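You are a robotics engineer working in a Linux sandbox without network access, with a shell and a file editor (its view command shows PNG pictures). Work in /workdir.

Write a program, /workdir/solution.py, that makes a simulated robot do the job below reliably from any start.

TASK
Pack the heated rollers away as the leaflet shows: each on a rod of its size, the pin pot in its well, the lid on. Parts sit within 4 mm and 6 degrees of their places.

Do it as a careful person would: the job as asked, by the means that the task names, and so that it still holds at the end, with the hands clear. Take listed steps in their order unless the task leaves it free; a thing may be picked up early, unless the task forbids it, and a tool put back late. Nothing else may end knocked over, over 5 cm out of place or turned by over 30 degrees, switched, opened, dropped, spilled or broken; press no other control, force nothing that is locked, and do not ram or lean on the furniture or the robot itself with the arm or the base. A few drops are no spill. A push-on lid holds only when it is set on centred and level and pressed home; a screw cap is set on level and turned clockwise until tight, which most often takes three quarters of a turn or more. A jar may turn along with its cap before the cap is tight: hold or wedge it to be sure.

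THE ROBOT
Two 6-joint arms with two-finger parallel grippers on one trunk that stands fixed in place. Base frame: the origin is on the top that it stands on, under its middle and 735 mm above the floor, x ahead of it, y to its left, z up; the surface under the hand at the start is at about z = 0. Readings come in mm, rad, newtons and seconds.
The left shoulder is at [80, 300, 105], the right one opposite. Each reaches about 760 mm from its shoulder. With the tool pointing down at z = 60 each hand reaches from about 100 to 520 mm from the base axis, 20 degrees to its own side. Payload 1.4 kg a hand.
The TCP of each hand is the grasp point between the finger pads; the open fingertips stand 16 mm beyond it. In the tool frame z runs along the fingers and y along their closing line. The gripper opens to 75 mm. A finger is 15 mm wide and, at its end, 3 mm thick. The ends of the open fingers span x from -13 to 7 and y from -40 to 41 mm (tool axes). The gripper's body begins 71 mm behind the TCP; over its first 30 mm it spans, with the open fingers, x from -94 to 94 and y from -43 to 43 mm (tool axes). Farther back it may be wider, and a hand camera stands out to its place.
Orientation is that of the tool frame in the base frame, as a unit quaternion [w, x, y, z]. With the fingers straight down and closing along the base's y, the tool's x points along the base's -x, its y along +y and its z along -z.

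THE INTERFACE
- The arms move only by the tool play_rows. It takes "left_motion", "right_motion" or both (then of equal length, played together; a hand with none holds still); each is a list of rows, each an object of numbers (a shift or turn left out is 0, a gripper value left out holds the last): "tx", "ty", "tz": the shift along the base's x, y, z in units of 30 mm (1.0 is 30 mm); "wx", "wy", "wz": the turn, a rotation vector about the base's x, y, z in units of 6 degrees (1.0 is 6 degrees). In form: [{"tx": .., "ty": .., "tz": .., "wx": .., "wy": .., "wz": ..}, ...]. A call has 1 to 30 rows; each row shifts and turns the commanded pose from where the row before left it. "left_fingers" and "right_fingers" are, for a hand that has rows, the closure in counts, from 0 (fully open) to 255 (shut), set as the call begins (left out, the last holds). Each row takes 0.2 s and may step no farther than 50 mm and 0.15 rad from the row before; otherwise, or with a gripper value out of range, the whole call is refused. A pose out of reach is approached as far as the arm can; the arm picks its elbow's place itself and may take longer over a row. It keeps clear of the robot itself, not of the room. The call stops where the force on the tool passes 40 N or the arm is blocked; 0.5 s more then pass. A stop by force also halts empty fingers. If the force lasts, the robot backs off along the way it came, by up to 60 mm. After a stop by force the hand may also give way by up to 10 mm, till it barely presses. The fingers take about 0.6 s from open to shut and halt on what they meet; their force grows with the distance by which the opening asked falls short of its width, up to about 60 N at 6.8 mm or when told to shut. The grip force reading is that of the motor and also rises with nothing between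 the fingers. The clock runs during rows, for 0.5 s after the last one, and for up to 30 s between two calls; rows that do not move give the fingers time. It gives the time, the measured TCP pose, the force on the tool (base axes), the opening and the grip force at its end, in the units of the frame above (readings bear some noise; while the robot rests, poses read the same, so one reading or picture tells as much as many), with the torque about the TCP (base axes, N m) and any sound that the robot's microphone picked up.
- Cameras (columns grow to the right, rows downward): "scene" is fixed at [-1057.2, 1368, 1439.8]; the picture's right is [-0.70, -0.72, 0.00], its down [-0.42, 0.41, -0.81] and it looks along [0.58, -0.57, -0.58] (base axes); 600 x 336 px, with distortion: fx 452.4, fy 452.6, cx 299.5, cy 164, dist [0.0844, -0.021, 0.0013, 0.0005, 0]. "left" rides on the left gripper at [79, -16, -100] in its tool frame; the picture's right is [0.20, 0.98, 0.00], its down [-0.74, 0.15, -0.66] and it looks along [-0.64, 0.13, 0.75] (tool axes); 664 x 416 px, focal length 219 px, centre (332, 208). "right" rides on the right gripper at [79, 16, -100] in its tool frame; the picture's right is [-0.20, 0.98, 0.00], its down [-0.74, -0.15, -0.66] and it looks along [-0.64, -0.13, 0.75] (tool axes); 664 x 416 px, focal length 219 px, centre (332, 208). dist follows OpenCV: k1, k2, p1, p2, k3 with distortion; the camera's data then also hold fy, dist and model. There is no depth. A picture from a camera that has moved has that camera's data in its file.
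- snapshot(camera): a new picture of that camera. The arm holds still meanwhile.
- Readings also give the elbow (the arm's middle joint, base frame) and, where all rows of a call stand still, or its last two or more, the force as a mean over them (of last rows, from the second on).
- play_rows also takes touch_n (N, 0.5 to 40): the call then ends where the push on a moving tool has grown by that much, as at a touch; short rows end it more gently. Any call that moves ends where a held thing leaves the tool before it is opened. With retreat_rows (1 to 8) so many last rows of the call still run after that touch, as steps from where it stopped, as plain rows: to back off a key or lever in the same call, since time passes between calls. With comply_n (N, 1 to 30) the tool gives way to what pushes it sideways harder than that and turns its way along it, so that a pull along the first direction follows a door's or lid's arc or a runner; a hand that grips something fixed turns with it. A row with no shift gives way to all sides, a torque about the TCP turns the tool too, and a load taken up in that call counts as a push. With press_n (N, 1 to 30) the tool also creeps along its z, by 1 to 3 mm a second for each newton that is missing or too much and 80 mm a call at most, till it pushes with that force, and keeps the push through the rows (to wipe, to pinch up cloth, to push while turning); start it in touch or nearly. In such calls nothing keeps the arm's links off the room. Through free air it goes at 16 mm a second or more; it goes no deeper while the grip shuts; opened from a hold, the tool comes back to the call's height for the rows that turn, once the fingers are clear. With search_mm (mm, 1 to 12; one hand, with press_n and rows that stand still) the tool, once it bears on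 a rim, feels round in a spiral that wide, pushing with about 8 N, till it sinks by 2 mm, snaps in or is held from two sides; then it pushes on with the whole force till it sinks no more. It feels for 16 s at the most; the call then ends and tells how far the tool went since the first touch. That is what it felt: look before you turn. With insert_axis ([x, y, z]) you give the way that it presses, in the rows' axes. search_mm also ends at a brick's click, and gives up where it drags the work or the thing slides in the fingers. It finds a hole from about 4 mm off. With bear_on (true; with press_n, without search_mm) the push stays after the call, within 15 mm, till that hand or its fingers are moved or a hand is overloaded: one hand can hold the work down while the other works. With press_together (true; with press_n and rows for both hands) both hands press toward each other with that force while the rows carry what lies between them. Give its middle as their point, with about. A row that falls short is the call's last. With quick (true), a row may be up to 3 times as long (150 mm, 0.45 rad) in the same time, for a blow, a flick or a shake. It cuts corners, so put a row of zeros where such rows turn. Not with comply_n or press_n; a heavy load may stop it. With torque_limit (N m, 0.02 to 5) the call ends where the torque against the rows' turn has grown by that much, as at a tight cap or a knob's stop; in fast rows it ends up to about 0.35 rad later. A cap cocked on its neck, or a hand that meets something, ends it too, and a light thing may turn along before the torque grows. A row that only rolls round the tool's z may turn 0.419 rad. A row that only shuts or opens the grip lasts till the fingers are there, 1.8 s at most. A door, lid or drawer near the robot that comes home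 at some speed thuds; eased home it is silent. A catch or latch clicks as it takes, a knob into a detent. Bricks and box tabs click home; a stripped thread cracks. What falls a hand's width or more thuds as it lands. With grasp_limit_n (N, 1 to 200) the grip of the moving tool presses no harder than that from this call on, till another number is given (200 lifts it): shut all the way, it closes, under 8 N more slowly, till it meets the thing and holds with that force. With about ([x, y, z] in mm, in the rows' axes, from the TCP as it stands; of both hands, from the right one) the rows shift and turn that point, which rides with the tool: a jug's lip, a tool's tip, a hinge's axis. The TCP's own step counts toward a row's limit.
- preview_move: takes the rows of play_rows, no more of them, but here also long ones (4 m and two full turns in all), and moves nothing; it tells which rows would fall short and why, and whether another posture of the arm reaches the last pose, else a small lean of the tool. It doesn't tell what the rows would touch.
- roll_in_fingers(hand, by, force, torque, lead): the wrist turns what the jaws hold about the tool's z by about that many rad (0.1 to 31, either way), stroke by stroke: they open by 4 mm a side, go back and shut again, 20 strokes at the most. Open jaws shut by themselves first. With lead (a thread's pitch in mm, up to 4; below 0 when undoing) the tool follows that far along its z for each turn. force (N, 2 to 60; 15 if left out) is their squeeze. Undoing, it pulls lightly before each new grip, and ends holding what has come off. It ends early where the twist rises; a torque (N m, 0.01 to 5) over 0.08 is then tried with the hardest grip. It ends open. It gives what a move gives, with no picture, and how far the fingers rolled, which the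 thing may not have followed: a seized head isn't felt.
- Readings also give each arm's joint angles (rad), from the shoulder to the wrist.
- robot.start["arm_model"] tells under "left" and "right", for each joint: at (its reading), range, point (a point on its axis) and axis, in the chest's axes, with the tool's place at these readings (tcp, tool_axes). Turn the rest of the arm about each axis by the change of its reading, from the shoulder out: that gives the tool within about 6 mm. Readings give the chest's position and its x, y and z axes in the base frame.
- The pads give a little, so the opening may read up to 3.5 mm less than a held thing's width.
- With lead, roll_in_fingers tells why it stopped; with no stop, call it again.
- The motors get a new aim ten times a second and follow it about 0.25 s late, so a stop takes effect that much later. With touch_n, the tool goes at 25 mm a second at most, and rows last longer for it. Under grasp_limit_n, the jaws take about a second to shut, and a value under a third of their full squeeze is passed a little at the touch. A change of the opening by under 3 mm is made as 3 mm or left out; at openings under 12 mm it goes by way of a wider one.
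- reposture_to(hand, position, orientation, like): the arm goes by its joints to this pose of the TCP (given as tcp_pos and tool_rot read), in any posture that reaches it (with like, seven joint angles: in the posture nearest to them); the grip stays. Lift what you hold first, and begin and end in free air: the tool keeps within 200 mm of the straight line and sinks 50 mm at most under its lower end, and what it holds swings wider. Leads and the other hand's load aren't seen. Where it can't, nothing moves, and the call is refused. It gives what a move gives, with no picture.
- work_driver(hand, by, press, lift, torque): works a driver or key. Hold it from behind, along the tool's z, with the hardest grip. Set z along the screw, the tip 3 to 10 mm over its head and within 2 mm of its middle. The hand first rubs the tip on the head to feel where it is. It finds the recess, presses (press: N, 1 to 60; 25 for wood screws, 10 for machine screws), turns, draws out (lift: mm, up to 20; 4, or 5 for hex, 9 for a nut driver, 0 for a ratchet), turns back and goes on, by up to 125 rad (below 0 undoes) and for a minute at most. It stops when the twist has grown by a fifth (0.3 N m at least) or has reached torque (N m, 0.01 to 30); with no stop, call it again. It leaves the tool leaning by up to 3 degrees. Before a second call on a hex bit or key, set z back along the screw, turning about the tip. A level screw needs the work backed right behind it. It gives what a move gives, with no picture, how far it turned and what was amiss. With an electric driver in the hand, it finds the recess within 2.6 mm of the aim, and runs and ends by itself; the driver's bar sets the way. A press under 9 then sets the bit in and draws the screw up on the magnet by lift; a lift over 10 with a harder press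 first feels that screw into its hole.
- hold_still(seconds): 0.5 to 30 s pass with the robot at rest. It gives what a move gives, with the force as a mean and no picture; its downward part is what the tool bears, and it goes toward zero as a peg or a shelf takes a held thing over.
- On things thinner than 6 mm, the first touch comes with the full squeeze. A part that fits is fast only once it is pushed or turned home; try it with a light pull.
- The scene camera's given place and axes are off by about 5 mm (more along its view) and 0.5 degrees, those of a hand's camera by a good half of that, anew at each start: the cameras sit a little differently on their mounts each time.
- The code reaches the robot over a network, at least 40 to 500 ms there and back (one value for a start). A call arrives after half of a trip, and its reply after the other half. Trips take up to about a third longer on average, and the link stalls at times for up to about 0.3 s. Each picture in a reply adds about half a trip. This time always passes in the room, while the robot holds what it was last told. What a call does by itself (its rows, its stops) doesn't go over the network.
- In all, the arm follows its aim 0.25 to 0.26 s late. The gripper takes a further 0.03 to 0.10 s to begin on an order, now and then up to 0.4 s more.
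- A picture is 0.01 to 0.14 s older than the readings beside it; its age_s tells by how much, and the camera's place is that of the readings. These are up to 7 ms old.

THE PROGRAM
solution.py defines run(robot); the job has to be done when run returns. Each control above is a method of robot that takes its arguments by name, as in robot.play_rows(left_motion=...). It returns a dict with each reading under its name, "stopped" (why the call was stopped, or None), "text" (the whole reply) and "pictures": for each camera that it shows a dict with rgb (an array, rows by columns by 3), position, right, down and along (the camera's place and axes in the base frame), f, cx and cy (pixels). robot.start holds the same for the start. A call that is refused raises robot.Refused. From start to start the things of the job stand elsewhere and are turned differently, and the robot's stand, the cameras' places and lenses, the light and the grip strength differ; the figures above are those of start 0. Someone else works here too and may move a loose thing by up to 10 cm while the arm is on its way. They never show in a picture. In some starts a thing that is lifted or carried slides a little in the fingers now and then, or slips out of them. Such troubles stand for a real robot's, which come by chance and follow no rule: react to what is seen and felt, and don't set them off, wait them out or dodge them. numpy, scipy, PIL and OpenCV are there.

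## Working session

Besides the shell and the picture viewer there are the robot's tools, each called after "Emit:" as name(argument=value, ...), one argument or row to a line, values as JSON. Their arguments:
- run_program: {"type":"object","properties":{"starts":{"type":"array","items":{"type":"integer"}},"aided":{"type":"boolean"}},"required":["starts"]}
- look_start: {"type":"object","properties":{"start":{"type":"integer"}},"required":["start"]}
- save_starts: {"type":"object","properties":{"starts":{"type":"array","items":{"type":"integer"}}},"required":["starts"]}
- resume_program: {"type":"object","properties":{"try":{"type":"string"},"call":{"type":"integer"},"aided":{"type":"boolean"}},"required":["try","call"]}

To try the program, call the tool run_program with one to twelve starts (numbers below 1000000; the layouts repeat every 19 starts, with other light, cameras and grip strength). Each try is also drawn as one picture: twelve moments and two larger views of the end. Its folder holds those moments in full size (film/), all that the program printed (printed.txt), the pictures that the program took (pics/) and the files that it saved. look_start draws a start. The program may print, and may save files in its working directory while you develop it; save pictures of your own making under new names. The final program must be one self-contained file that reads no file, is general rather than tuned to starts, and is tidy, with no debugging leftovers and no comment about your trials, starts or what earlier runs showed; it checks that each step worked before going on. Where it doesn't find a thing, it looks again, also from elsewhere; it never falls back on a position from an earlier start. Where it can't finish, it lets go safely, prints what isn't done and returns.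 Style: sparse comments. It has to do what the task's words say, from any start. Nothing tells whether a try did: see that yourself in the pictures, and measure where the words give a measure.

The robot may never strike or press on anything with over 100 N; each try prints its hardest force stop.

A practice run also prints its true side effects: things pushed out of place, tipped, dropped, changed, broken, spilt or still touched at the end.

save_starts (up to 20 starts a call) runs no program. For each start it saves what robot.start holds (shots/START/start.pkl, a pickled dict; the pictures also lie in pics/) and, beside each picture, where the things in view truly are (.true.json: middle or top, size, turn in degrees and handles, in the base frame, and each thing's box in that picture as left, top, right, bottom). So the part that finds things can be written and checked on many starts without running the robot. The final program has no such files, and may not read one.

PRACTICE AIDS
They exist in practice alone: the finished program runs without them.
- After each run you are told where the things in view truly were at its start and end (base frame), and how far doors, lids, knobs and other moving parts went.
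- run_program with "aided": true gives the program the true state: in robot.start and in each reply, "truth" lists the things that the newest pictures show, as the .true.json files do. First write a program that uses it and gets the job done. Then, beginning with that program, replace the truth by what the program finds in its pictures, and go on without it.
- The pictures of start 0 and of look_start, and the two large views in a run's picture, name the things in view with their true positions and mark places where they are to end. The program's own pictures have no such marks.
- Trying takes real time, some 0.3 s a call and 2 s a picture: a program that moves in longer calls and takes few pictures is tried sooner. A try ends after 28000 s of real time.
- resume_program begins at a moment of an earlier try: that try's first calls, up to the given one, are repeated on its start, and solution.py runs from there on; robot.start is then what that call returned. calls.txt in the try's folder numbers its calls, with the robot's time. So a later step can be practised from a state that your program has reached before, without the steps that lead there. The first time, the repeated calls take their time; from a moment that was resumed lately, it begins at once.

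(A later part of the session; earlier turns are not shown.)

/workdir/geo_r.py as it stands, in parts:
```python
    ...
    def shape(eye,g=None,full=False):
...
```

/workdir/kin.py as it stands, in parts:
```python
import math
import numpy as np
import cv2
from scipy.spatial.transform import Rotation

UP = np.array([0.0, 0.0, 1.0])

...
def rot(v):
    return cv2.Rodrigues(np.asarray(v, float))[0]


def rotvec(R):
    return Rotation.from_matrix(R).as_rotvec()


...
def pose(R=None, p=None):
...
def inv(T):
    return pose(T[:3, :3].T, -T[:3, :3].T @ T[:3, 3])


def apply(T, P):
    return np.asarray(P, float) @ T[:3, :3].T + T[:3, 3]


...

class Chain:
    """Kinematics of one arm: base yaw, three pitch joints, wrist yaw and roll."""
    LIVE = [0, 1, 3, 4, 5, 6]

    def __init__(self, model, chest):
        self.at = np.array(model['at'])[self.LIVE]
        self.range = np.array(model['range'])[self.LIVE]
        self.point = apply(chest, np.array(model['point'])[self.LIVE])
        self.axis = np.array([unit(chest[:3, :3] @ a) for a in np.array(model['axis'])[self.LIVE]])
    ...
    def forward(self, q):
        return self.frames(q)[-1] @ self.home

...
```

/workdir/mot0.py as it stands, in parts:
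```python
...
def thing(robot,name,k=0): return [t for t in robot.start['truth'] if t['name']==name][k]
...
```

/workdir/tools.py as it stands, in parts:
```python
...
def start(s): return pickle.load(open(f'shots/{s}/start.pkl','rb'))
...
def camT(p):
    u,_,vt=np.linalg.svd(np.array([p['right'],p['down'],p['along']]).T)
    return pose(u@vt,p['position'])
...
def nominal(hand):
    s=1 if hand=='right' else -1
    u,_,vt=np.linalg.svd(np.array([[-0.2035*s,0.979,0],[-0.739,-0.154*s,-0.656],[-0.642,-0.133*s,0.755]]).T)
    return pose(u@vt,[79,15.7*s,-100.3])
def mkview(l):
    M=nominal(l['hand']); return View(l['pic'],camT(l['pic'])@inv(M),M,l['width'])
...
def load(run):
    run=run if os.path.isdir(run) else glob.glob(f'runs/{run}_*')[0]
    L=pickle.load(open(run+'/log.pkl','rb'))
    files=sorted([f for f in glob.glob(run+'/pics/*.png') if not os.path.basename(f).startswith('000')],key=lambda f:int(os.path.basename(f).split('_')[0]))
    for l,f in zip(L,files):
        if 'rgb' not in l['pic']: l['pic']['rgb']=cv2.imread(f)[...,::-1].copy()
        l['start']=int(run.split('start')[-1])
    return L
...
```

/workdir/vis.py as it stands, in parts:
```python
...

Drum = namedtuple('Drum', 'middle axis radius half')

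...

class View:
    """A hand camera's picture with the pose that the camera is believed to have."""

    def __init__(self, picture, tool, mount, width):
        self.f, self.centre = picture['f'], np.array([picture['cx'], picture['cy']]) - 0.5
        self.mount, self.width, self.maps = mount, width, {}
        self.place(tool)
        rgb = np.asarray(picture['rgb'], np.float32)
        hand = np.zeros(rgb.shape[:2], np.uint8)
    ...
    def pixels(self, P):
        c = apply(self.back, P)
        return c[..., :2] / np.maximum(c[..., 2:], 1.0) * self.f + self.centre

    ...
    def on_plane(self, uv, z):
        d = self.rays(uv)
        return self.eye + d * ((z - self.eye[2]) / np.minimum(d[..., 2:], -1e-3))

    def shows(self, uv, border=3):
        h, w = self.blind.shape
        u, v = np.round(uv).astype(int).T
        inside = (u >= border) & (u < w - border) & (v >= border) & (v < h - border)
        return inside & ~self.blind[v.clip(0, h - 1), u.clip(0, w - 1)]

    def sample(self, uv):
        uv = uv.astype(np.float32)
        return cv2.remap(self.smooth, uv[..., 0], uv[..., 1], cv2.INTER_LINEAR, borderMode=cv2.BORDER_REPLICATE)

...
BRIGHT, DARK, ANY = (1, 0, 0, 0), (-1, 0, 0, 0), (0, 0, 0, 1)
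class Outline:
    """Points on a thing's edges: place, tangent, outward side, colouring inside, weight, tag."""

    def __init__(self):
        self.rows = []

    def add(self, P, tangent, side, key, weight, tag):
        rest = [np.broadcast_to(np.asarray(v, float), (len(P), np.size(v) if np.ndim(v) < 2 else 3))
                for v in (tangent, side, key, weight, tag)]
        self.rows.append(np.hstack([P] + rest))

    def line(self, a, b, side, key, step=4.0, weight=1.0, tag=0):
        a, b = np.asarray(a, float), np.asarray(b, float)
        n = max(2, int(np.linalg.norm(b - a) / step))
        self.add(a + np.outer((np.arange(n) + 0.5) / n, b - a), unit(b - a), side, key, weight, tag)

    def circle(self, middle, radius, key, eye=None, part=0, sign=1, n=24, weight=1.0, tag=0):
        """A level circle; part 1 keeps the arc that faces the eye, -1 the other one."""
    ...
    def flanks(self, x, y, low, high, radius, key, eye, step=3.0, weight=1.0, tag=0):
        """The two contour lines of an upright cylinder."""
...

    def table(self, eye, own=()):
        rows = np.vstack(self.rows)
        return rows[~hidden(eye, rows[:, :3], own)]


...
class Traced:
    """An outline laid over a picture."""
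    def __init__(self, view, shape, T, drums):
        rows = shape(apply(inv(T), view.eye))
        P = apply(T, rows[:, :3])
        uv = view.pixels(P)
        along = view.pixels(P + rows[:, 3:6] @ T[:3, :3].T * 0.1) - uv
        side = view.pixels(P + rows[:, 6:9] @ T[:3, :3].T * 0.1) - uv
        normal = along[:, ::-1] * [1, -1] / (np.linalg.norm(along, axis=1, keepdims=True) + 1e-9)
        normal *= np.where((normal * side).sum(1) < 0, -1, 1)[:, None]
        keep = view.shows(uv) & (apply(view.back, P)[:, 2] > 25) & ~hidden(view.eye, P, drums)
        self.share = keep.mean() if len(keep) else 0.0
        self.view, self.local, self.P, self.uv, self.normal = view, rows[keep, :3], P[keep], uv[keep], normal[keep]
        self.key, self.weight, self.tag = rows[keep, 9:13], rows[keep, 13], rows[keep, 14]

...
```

```bash
cd /workdir; python - <<'E'
s=open('vis.py').read()
a=s.index("Drum = namedtuple");b=s.index("class View:")
s=s[:a]+s[b:]
s=s.replace("drums","screens")
s=s.replace('''    def sample(self, uv):''','''    def tint(self, colour, spread):
        """How well each pixel matches a Lab colour, from 0 to 1."""
        if colour not in self.maps:
            d = (self.smooth - np.float32(colour)) / np.float32(spread)
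            self.maps[colour] = np.exp(-0.5 * (d * d).sum(-1)) * ~self.blind
        return self.maps[colour]

    def sample(self, uv):''')
s=s.replace('''        u, v = np.round(uv).astype(int).T
        inside =''','''        u, v = np.moveaxis(np.round(uv).astype(int), -1, 0)
        inside =''')
s=s.replace('''    def table(self, eye, own=()):
        rows = np.vstack(self.rows)
        return rows[~hidden(eye, rows[:, :3], own)]
''','''    def box(self, half, low, high, key, eye, step=4.0, inset=3.0, weight=1.0):
        """The contour of an upright box."""
        sides = np.array([[1, 0, 0], [0, 1, 0], [-1, 0, 0], [0, -1, 0]], float)
        faces = [eye @ n > half[k % 2] for k, n in enumerate(sides)]
        for k, n in enumerate(sides):
            m, middle = sides[(k + 1) % 4], n * half[k % 2]
            reach, z = m * (half[1 - k % 2] - inset), UP * (low if faces[k] else high)
            self.line(middle - reach + z, middle + reach + z, -UP if faces[k] else n, key, step, weight)
            if faces[k] != faces[(k + 1) % 4] and high - low > 3 * inset:
                corner = middle + m * half[1 - k % 2]
                self.line(corner + UP * (low + inset), corner + UP * (high - inset), n + m, key, step, weight)

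    def table(self, eye, own=()):
        rows = np.vstack(self.rows)
        return rows[~hidden(eye, rows[:, :3], own)]
''')
s=s.replace("outward side, colouring inside, weight, tag.","outward side, colouring inside, weight.")
s=s.replace(", weight, tag)",", weight)").replace(", weight=1.0, tag=0)",", weight=1.0)")
s=s.replace("self.key, self.weight, self.tag = rows[keep, 9:13], rows[keep, 13], rows[keep, 14]","self.key, self.weight = rows[keep, 9:13], rows[keep, 13]")
s=s.replace('''    def circle(self, middle, radius, key, eye=None, part=0, sign=1, n=24, weight=1.0):
        """A level circle; part 1 keeps the arc that faces the eye, -1 the other one."""''','''    def circle(self, middle, radius, key, eye=None, part=0, sign=1, side=None, n=24, weight=1.0):
        """A level circle; part 1 keeps the arc that faces the eye, -1 the other one."""''')
s=s.replace("        self.add(middle + radius * out, out[:, [1, 0, 2]] * [-1, 1, 0], sign * out, key, weight)","        self.add(middle + radius * out, out[:, [1, 0, 2]] * [-1, 1, 0], sign * out if side is None else side, key, weight)")
open('vis.py','w').write(s)
s=open('kin.py').read()
s=s.replace("import math\nimport numpy as np\nimport cv2\n","import math\nfrom collections import namedtuple\n\nimport cv2\nimport numpy as np\n")
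s=s.replace('''class Chain:''','''Solid = namedtuple('Solid', 'T half round')


def box(middle, half, R=None):
    return Solid(pose(R, middle), np.array(half, float), False)


def drum(middle, radius, half):
    return Solid(pose(None, middle), np.array([radius, radius, half], float), True)


def placed(T, solids):
    return [solid._replace(T=T @ solid.T) for solid in solids]


def hidden(eye, P, solids):
    """Which of the points P lie behind one of the solids, seen from the eye."""
    out = np.zeros(len(P), bool)
    end = 1 - 0.8 / np.linalg.norm(P - eye, axis=1)
    for T, half, is_round in solids:
        o, d = (eye - T[:3, 3]) @ T[:3, :3], (P - eye) @ T[:3, :3] + 1e-9
        near, far = (-np.sign(d) * half - o) / d, (np.sign(d) * half - o) / d
        near, far = np.maximum(near.max(1), 0), np.minimum(far.min(1), end)
        if is_round:
            a, b = (d[:, :2] ** 2).sum(1), d[:, :2] @ o[:2]
            root = np.sqrt(np.maximum(b * b - a * (o[:2] @ o[:2] - half[0] ** 2), 0))
            near, far = np.maximum(near, (-b - root) / a), np.minimum(far, (-b + root) / a)
        out |= near < far
    return out


class Room:
    """Solids above the table top, to keep clear of."""

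    def __init__(self, solids):
        back = np.array([inv(solid.T) for solid in solids])
        self.turn, self.shift = back[:, :3, :3].transpose(0, 2, 1), back[:, None, :3, 3]
        self.half = np.array([solid.half for solid in solids])[:, None]
        self.round = np.array([solid.round for solid in solids])

    def distance(self, P):
        local = np.abs(P @ self.turn + self.shift)
        local[self.round, :, 0] = np.hypot(local[self.round, :, 0], local[self.round, :, 1])
        local[self.round, :, 1] = 0
        d = local - self.half
        return (np.sqrt((np.maximum(d, 0) ** 2).sum(-1)) + np.minimum(d.max(-1), 0)).min(0)


class Chain:''')
open('kin.py','w').write(s)
E
cat > things.py <<'E'
from vis import *
#--

# ---------------------------------------------------------------- the things


def grid(*axes):
    return np.stack(np.meshgrid(*axes), -1).reshape(-1, len(axes)).astype(float)


def frame(hx, hy, heights, n=7):
    """Points along the sides of level rectangles."""
    t = (np.arange(n) + 0.5) / n * 2 - 1
    return np.vstack([grid(t * hx, [-hy, hy], heights), grid([-hx, hx], t * hy, heights)])


def rings(radius, heights, n=8):
    a, z = grid(np.arange(n) * 2 * math.pi / n, heights).T
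    return np.stack([radius * np.cos(a), radius * np.sin(a), z], 1)


class Thing:
    """A rigid thing. T is its pose, None while its place is unknown.

    Its `colour` shows at the points `inside` and not at those `around`; `rests` are the ways it
    can rest on the table; `solids` are kept clear of, and `screens` hide what lies behind them.
    """
    T, rests, screens, sight, sure, turns = None, [np.eye(4)], [], 650, 0.45, 1


class Heater(Thing):
    name, turns = 'heater', 2
    colour = (30, 2, -5.5), (10, 3, 5)
    PLATE, LEDGE, ROD_TOP, WELL_TOP, WELL = 42.0, 36.5, 96.0, 55.7, (81.0, 0.0)
    RODS = {'large': (-82.0, 7.85), 'medium': (-25.0, 6.35), 'small': (27.0, 4.85)}
    inside, around = frame(107, 56, [PLATE]), frame(123, 72, [PLATE])

    def __init__(self):
        self.rods = [(x, y, r) for x, r in self.RODS.values() for y in (31.0, -31.0)]
        self.posts = [drum([x, y, 69], r - 0.3, 25) for x, y, r in self.rods]
        self.screens = self.posts + [box([0, 0, 18], [124, 73, 18])]
        self.solids = [drum([x, y, 69], r, 27) for x, y, r in self.rods]
        self.solids += [box([0, 0, 21], [125, 74, 21]), drum([*self.WELL, 49], 25, 7)]

    def outline(self, eye):
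        o = Outline()
        o.box((115, 64), self.LEDGE, self.PLATE, DARK, eye)
        for x, y, r in self.rods:
            o.flanks(x, y, 70, 92, r, ANY, eye)
            o.circle(np.array([x, y, 94.7]), r + 0.2, ANY, n=16)
        well = np.array([*self.WELL, self.WELL_TOP])
        o.circle(well, 24.85, BRIGHT, n=48)
        o.circle(well, 20.3, BRIGHT, sign=-1, n=48)
        return o.table(eye, self.posts)


class Tray(Thing):
    name, turns = 'tray', 4
    colour = (64, 0.3, -3.5), (18, 2, 4.5)
    FLOOR, HALF = 4.0, (120, 125)
    inside, around = frame(109, 114, [10]), frame(131, 136, [10])
    solids = [box([0, 0, 2], [120, 125, 2])] + [box([117 * s, 0, 8], [3, 125, 8]) for s in (1, -1)]
    solids += [box([0, 122 * s, 8], [120, 3, 8]) for s in (1, -1)]

    def outline(self, eye):
        o = Outline()
        o.box(self.HALF, 14.5, 14.5, (0.4, 0, -1, 0), eye, step=6, inset=12)
        return o.table(eye)


class Leaflet(Thing):
    name, sight = 'leaflet', 1000
    colour = (76, 1, -1.5), (11, 2.5, 5)
    SHEET = pose(rot([math.radians(60), 0, 0]), [0, -22.5, 128])
    inside, around = apply(SHEET, frame(200, 139, [0])), apply(SHEET, frame(220, 158, [0]))
    screens = placed(SHEET, [box([0, 0, -4], [206, 144, 2])])
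    solids = placed(SHEET, [box([0, 0, -20], [212, 150, 22])]) + [box([0, 0, 4], [212, 100, 4])]

    def outline(self, eye):
        o = Outline()
        for s in (1, -1):
            for a, b, side, key in (([210, -148], [210, 148], [1, 0], BRIGHT),
                                    ([-205, 148.5], [205, 148.5], [0, 1], BRIGHT if s > 0 else (0.6, 0, -0.8, 0))):
                a, b, side = (s * np.array([*v, 0.0]) for v in (a, b, side))
                o.line(apply(self.SHEET, a), apply(self.SHEET, b), self.SHEET[:3, :3] @ side, key, 8)
        return o.table(eye)


class Lid(Thing):
    name, sure = 'lid', 0.4
    colour = (59, 8.3, -1), (16, 2.8, 6)
    HALF, TOP, HANDLE = (119, 68), 85.0, (35, 7.25, 106.0)
    inside, around = frame(113, 62, [4, 80]), frame(131, 80, [-6, 92])
    screens = [box([0, 0, 95.5], [35, 7.25, 10.5])]
    solids = screens + [box([0, 0, TOP / 2], [*HALF, TOP / 2])]

    def outline(self, eye):
        o = Outline()
        o.box(self.HALF, 0, self.TOP, (-0.2, 1.2, -0.8, 0), eye)
        o.box(self.HANDLE[:2], self.TOP + 1, self.HANDLE[2], (0.7, -1, 0, 0), eye, step=2, inset=2.5)
        return o.table(eye)


class Part(Thing):
    """A round part, with its origin in its middle and z along its axis."""
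    sight, seat = 520, None

    def __init__(self, radius, half):
        self.radius, self.half = radius, half
        self.rests = [pose(None, UP * half), pose(rot([math.pi / 2, 0, 0]), UP * radius)]
        self.solids = [drum([0, 0, 0], radius, half)]
        self.screens = [drum([0, 0, 0], radius + 0.5, half + 0.5)]
        self.around = np.vstack([rings(radius + 7, [-18, 0, 18]), rings(radius * 0.7, [-half - 9, half + 9])])


class Roller(Part):
    SIZES = {'large': (19.0, (0, 0.95, -0.15), ((38, 22, -2), (20, 6, 7))),
             'medium': (16.0, (0, 0.6, -0.8), ((30, 15, -20), (20, 6, 6))),
             'small': (13.0, (0, -0.95, -0.2), ((34, -12, -6), (20, 5, 8)))}

    def __init__(self, size):
        radius, self.key, self.colour = self.SIZES[size]
        super().__init__(radius, 31.0)
        self.name, self.bore = size + ' roller', Heater.RODS[size][1] + 0.6
        self.inside = rings(radius - 3, [-22, -8, 8, 22])
        self.own = [drum([0, 0, 0], radius - 1.7, 28)] + [drum([0, 0, z], radius - 0.6, 1) for z in (-29.5, 29.5)]

    def outline(self, eye):
        o, bores, R = Outline(), Outline(), self.radius
        o.flanks(0, 0, -25, 25, R - 1.3, self.key + (0,), eye, 2.5)
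        for axis in (UP, -UP):
            above = eye @ axis
            o.circle(axis * 27.7, R if above > 28 else R - 1.3, (-0.5,) + self.key[1:] + (0,), eye, 1, side=axis, n=40)
            if above > 36:
                o.circle(axis * 31, R - 0.3, ANY, eye, -1, n=40)
                bores.circle(axis * 29, self.bore, DARK, eye, -1)
                steep = above - 31 > math.hypot(*eye[:2])
                bores.circle(axis * (29 if steep else 31), self.bore + (0 if steep else 2), DARK, eye, 1)
            elif above > -50:
                o.circle(axis * 31, R - 0.3, ANY, eye, 1, side=axis, n=40)
        return np.vstack([o.table(eye, self.own)] + bores.rows)


class Pot(Part):
    name, sure = 'pin pot', 0.4
    colour = (57, 8, -2), (22, 2.7, 6)
    inside = rings(17, [-22, -11, 0, 11])

    def __init__(self):
        super().__init__(20.5, 27.0)

    def outline(self, eye):
        o, pink = Outline(), (0, 1.8, -0.4, 0)
        o.flanks(0, 0, -23, 15, 20.2, pink, eye, 2.5)
        o.flanks(0, 0, 19, 26, 20.5, ANY, eye, 2.5)
        o.circle(UP * 18.7, 20.5, pink, eye, 1, side=UP, n=40)
        if eye[2] < -30:
            o.circle(UP * -27, 19.8, pink, eye, -1, n=40)
        else:
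            o.circle(UP * -27, 19.8, pink, eye, 1, side=-UP, n=40)
        if eye[2] > 30:
            o.circle(UP * 27, 20.15, ANY, eye, -1, n=40)
        else:
            o.circle(UP * 27, 20.15, ANY, eye, 1, side=UP, n=40)
        return o.table(eye)


def contrast(view, thing, poses, tint):
    """For each pose, how much better the thing's colour shows inside its outline than around it."""
    means = []
    for points in (thing.inside, thing.around):
        P = points @ poses[:, :3, :3].transpose(0, 2, 1) + poses[:, None, :3, 3]
        uv = view.pixels(P)
        u, v = np.moveaxis(np.round(uv).astype(int), -1, 0)
        value = tint[v.clip(0, tint.shape[0] - 1), u.clip(0, tint.shape[1] - 1)]
        seen = view.shows(uv) & np.isfinite(value)
        means.append(((np.where(seen, value, 0)).sum(1) / (seen.sum(1) + 1e-9), seen.mean(1)))
    (inside, share), (around, _) = means
    return (inside - around) * np.sqrt(share)


def guesses(view, thing, tint, floor, count=3):
    """The resting poses that best explain where the thing's colour shows in a picture."""
    rng = np.random.default_rng(0)
    size = np.ptp(thing.inside, axis=0).max()
    uv = np.argwhere(tint > 0.55)[:, ::-1]
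    found = []
    for rest in thing.rests:
        xy = view.on_plane(uv, apply(rest, thing.inside)[:, 2].mean())[:, :2]
        xy = xy[(np.linalg.norm(xy - view.eye[:2], axis=1) < thing.sight) & (xy[:, 0] > 40)]
        if len(xy) < 25:
            continue

        def poses(x):
            T = np.tile(np.eye(4), (len(x), 1, 1))
            T[:, :3, :3] = Rotation.from_rotvec(np.outer(x[:, 2], UP)).as_matrix()
            T[:, :2, 3], T[:, 2, 3] = x[:, :2], floor(x[:, :2])
            return T @ rest

        n = 6000 if size > 100 else 1500
        x = np.column_stack([rng.choice(xy, n) + rng.normal(0, size / 6, (n, 2)), rng.uniform(-math.pi, math.pi, n)])
        for scale in (1.0, 0.4):
            best = x[np.argsort(-contrast(view, thing, poses(x), tint))[:n // 30]]
            x = np.repeat(best, 12, 0)
            x = np.vstack([best, x + rng.standard_normal(x.shape) * scale * [size / 16, size / 16, 0.15]])
        T = poses(x)
        value, picked = contrast(view, thing, T, tint), []
        for i in np.argsort(-value):
            if value[i] < 0.15 or len(picked) == count:
                break
            if all(np.linalg.norm(x[i, :2] - x[j, :2]) > size / 2 for j in picked):
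                picked.append(i)
        found += [(value[i], T[i]) for i in picked]
    return sorted(found, key=lambda guess: -guess[0])
E
cat > t_guess.py <<'E'
from tools import *
from things import *
import time
np.set_printoptions(suppress=True,linewidth=220,precision=2)
logs=load('004')
for r in sorted(glob.glob('runs/005_*')): logs+=load(r)
TH={'roller heater':Heater(),'roller tray':Tray(),'roller leaflet':Leaflet(),'roller heater lid':Lid(),'large hair roller':Roller('large'),'medium hair roller':Roller('medium'),'small hair roller':Roller('small'),'hair pin pot':Pot()}
def TPs(l,name):
    out=[]
    for t in l['truth']:
        if t['name']!=name: continue
        R=rot([0,0,np.radians(t['yaw'])]);c=list(t['centre'])
        if t['tilt']>45: R=R@rot([np.pi/2,0,0])
        if 'hair' not in name:c[2]=0
        out.append(pose(R,c))
    return out
if __name__=='__main__':
  for n,th in TH.items():
    good=[];bad=[];miss=[];t0=time.time();k=0
    for i,l in enumerate(logs):
        if l['tag']!='survey':continue
        v=mkview(l);k+=1
        g=guesses(v,th,v.tint(*th.colour),lambda xy:2)
        Ts=TPs(l,n);hit=set()
        for val,T in g:
            d=[np.linalg.norm(T[:2,3]-A[:2,3]) for A in Ts]
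            ok=d and min(d)<(45 if 'hair' in n else 70)
            if ok:
                A=Ts[np.argmin(d)]
                ang=np.degrees(np.arccos(min(1,abs(A[:3,2]@T[:3,2])))) if 'hair' in n else abs((np.degrees(rotvec(T[:3,:3]@A[:3,:3].T)[2])+45)%90-45) if 'tray' in n else abs((np.degrees(rotvec(T[:3,:3]@A[:3,:3].T)[2])+90)%180-90)
                if ang<25: good.append((val,min(d),ang));hit.add(np.argmin(d))
            else: bad.append(val)
        for j,A in enumerate(Ts):
            if j not in hit and Traced(v,th.outline,A,()).share>.7 and np.linalg.norm(A[:3,3]-v.eye)<th.sight: miss.append(i)
    good=np.array(good)
    print(n,len(good),'val',np.percentile(good[:,0],[5,50]),'d',np.percentile(good[:,1],[50,95]),'ang',np.percentile(good[:,2],[50,95]),'bad',len(bad),np.percentile(bad or [0],[50,90,100]),'miss',len(miss),miss[:12],round((time.time()-t0)/k,2))
E
python t_guess.py
```

```text
roller heater 61 val [0.29 0.6 ] d [21.16 53.99] ang [3.09 9.12] bad 67 [0.28 0.44 0.55] miss 0 [] 0.06
roller tray 56 val [0.32 0.47] d [19.6  49.35] ang [2.73 7.03] bad 134 [0.3  0.38 0.43] miss 0 [] 0.06
roller leaflet 32 val [0.26 0.33] d [25.83 59.39] ang [5.2  8.92] bad 171 [0.27 0.34 0.43] miss 6 [110, 130, 136, 143, 150, 157] 0.05
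roller heater lid 29 val [0.2  0.32] d [19.95 60.89] ang [2.23 6.25] bad 24 [0.21 0.24 0.28] miss 0 [] 0.09
large hair roller 64 val [0.27 0.38] d [15.68 36.17] ang [0.  4.2] bad 32 [0.28 0.42 0.47] miss 18 [40, 45, 54, 67, 68, 87, 109, 110, 115, 128, 136, 137] 0.04
medium hair roller 78 val [0.24 0.41] d [15.95 38.63] ang [0. 0.] bad 23 [0.35 0.48 0.49] miss 27 [39, 46, 54, 61, 67, 68, 73, 87, 88, 101, 110, 115] 0.04
small hair roller 53 val [0.23 0.47] d [12.4 34.9] ang [0.   1.43] bad 27 [0.28 0.47 0.59] miss 28 [40, 45, 54, 59, 67, 81, 82, 87, 96, 101, 115, 117] 0.04
hair pin pot 46 val [0.24 0.36] d [12.7  33.79] ang [0. 0.] bad 193 [0.28 0.38 0.52] miss 3 [164, 165, 193] 0.04
```

```bash
cd /workdir; python - <<'E'
from tools import *
np.set_printoptions(suppress=True,linewidth=220,precision=2)
st=start(0);chest=pose(np.array(st['chest axes']).T,st['chest position'])
c=Chain(st['arm_model']['right'],chest)
print(c.at,c.range);print(c.point);print(apply(inv(c.home),c.point));print(c.axis)
print(st.keys());print({k:v for k,v in st['pictures']['right'].items() if k!='rgb'})
for s in range(0,19,3):
    st=start(s)
    for h in('left','right'):
        c=Chain(st['arm_model'][h],pose(np.array(st['chest axes']).T,st['chest position']))
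        M=inv(c.forward(np.array(st[h+'_joint angles'])[c.LIVE]))@camT(st['pictures'][h])
        print(s,h,M[:3,3],np.degrees(rotvec(M[:3,:3]@nominal(h)[:3,:3].T)),st['pictures'][h]['f'],st[h+'_tcp_pos'])
E
```

```text
[0.   0.43 1.27 1.43 1.56 0.01] [[-2.58  3.02]
 [-1.54  2.06]
 [ 0.03  3.05]
 [-1.54  1.54]
 [ 0.03  3.11]
 [-2.06  2.06]]
[[  60.  -299.9   64. ]
 [  80.  -299.8  104.9]
 [ 191.2 -299.3  344.4]
 [ 442.  -298.2  371.2]
 [ 482.  -298.   297.5]
 [ 442.7 -297.9  262. ]]
[[ 340.01   -6.57   64.32]
 [ 319.73   -6.01   23.56]
 [ 206.9    -2.81 -215.15]
 [ -44.06    0.55 -240.21]
 [ -83.55    0.52 -166.23]
 [ -44.01    0.03 -131.  ]]
[[ 0.    0.    1.  ]
 [-0.    1.    0.  ]
 [-0.    1.    0.  ]
 [-0.    1.    0.  ]
 [-1.   -0.   -0.01]
 [ 0.01  0.01 -1.  ]]
dict_keys(['stopped', 'text', 'clock', 'left_tcp_pos', 'left_tool_rot', 'left_force', 'left_torque', 'left_width', 'left_grasp_force', 'left_joint angles', 'left_elbow', 'right_tcp_pos', 'right_tool_rot', 'right_force', 'right_torque', 'right_width', 'right_grasp_force', 'right_joint angles', 'right_elbow', 'chest position', 'chest axes', 'pictures', 'arm_model'])
{'position': array([ 319.7, -280.8,  230.6]), 'right': array([0.21, 0.98, 0.01]), 'down': array([ 0.73, -0.16,  0.66]), 'along': array([ 0.65, -0.13, -0.75]), 'f': 219.2, 'cx': 332.0, 'cy': 208.0, 'age_s': 0.124}
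0 left [  77.56  -16.53 -100.61] [-0.02  0.    0.  ] 219.2 [398.9, 296.5, 132.3]
0 right [  79.35   15.83 -100.26] [ 0.05 -0.08  0.06] 219.2 [399.7, -296.5, 130.9]
3 left [  77.63  -14.99 -100.55] [0.05 0.07 0.07] 219.2 [399.4, 296.4, 130.6]
3 right [  78.86   15.39 -100.64] [ 0.08 -0.13 -0.01] 219.2 [399.4, -296.8, 130.9]
6 left [  77.67  -16.97 -100.74] [ 0.   -0.06  0.16] 219.2 [400.0, 296.5, 131.2]
6 right [  79.49   16.57 -100.52] [-0.03 -0.22 -0.01] 219.2 [400.1, -297.7, 130.5]
9 left [  77.19  -15.95 -100.62] [-0.06 -0.09  0.03] 219.2 [399.4, 296.3, 113.8]
9 right [  79.25   15.92 -100.41] [-0.02 -0.08 -0.02] 219.2 [399.4, -297.5, 130.5]
12 left [  79.49  -16.06 -100.23] [ 0.    0.04 -0.06] 219.2 [399.3, 296.7, 120.8]
12 right [  78.12   16.44 -100.24] [ 0.07 -0.06 -0.13] 219.2 [399.9, -297.2, 130.5]
15 left [  78.84  -18.03 -100.68] [-0.01 -0.13  0.13] 219.2 [400.0, 297.0, 120.1]
15 right [  78.91   17.44 -100.31] [ 0.03 -0.23 -0.01] 219.2 [399.5, -296.7, 130.6]
18 left [  79.87  -17.46 -100.65] [-0.03 -0.11  0.15] 219.2 [399.8, 296.3, 132.3]
18 right [  78.57   17.39 -100.32] [ 0.02 -0.11 -0.02] 219.2 [399.8, -297.0, 130.5]
```

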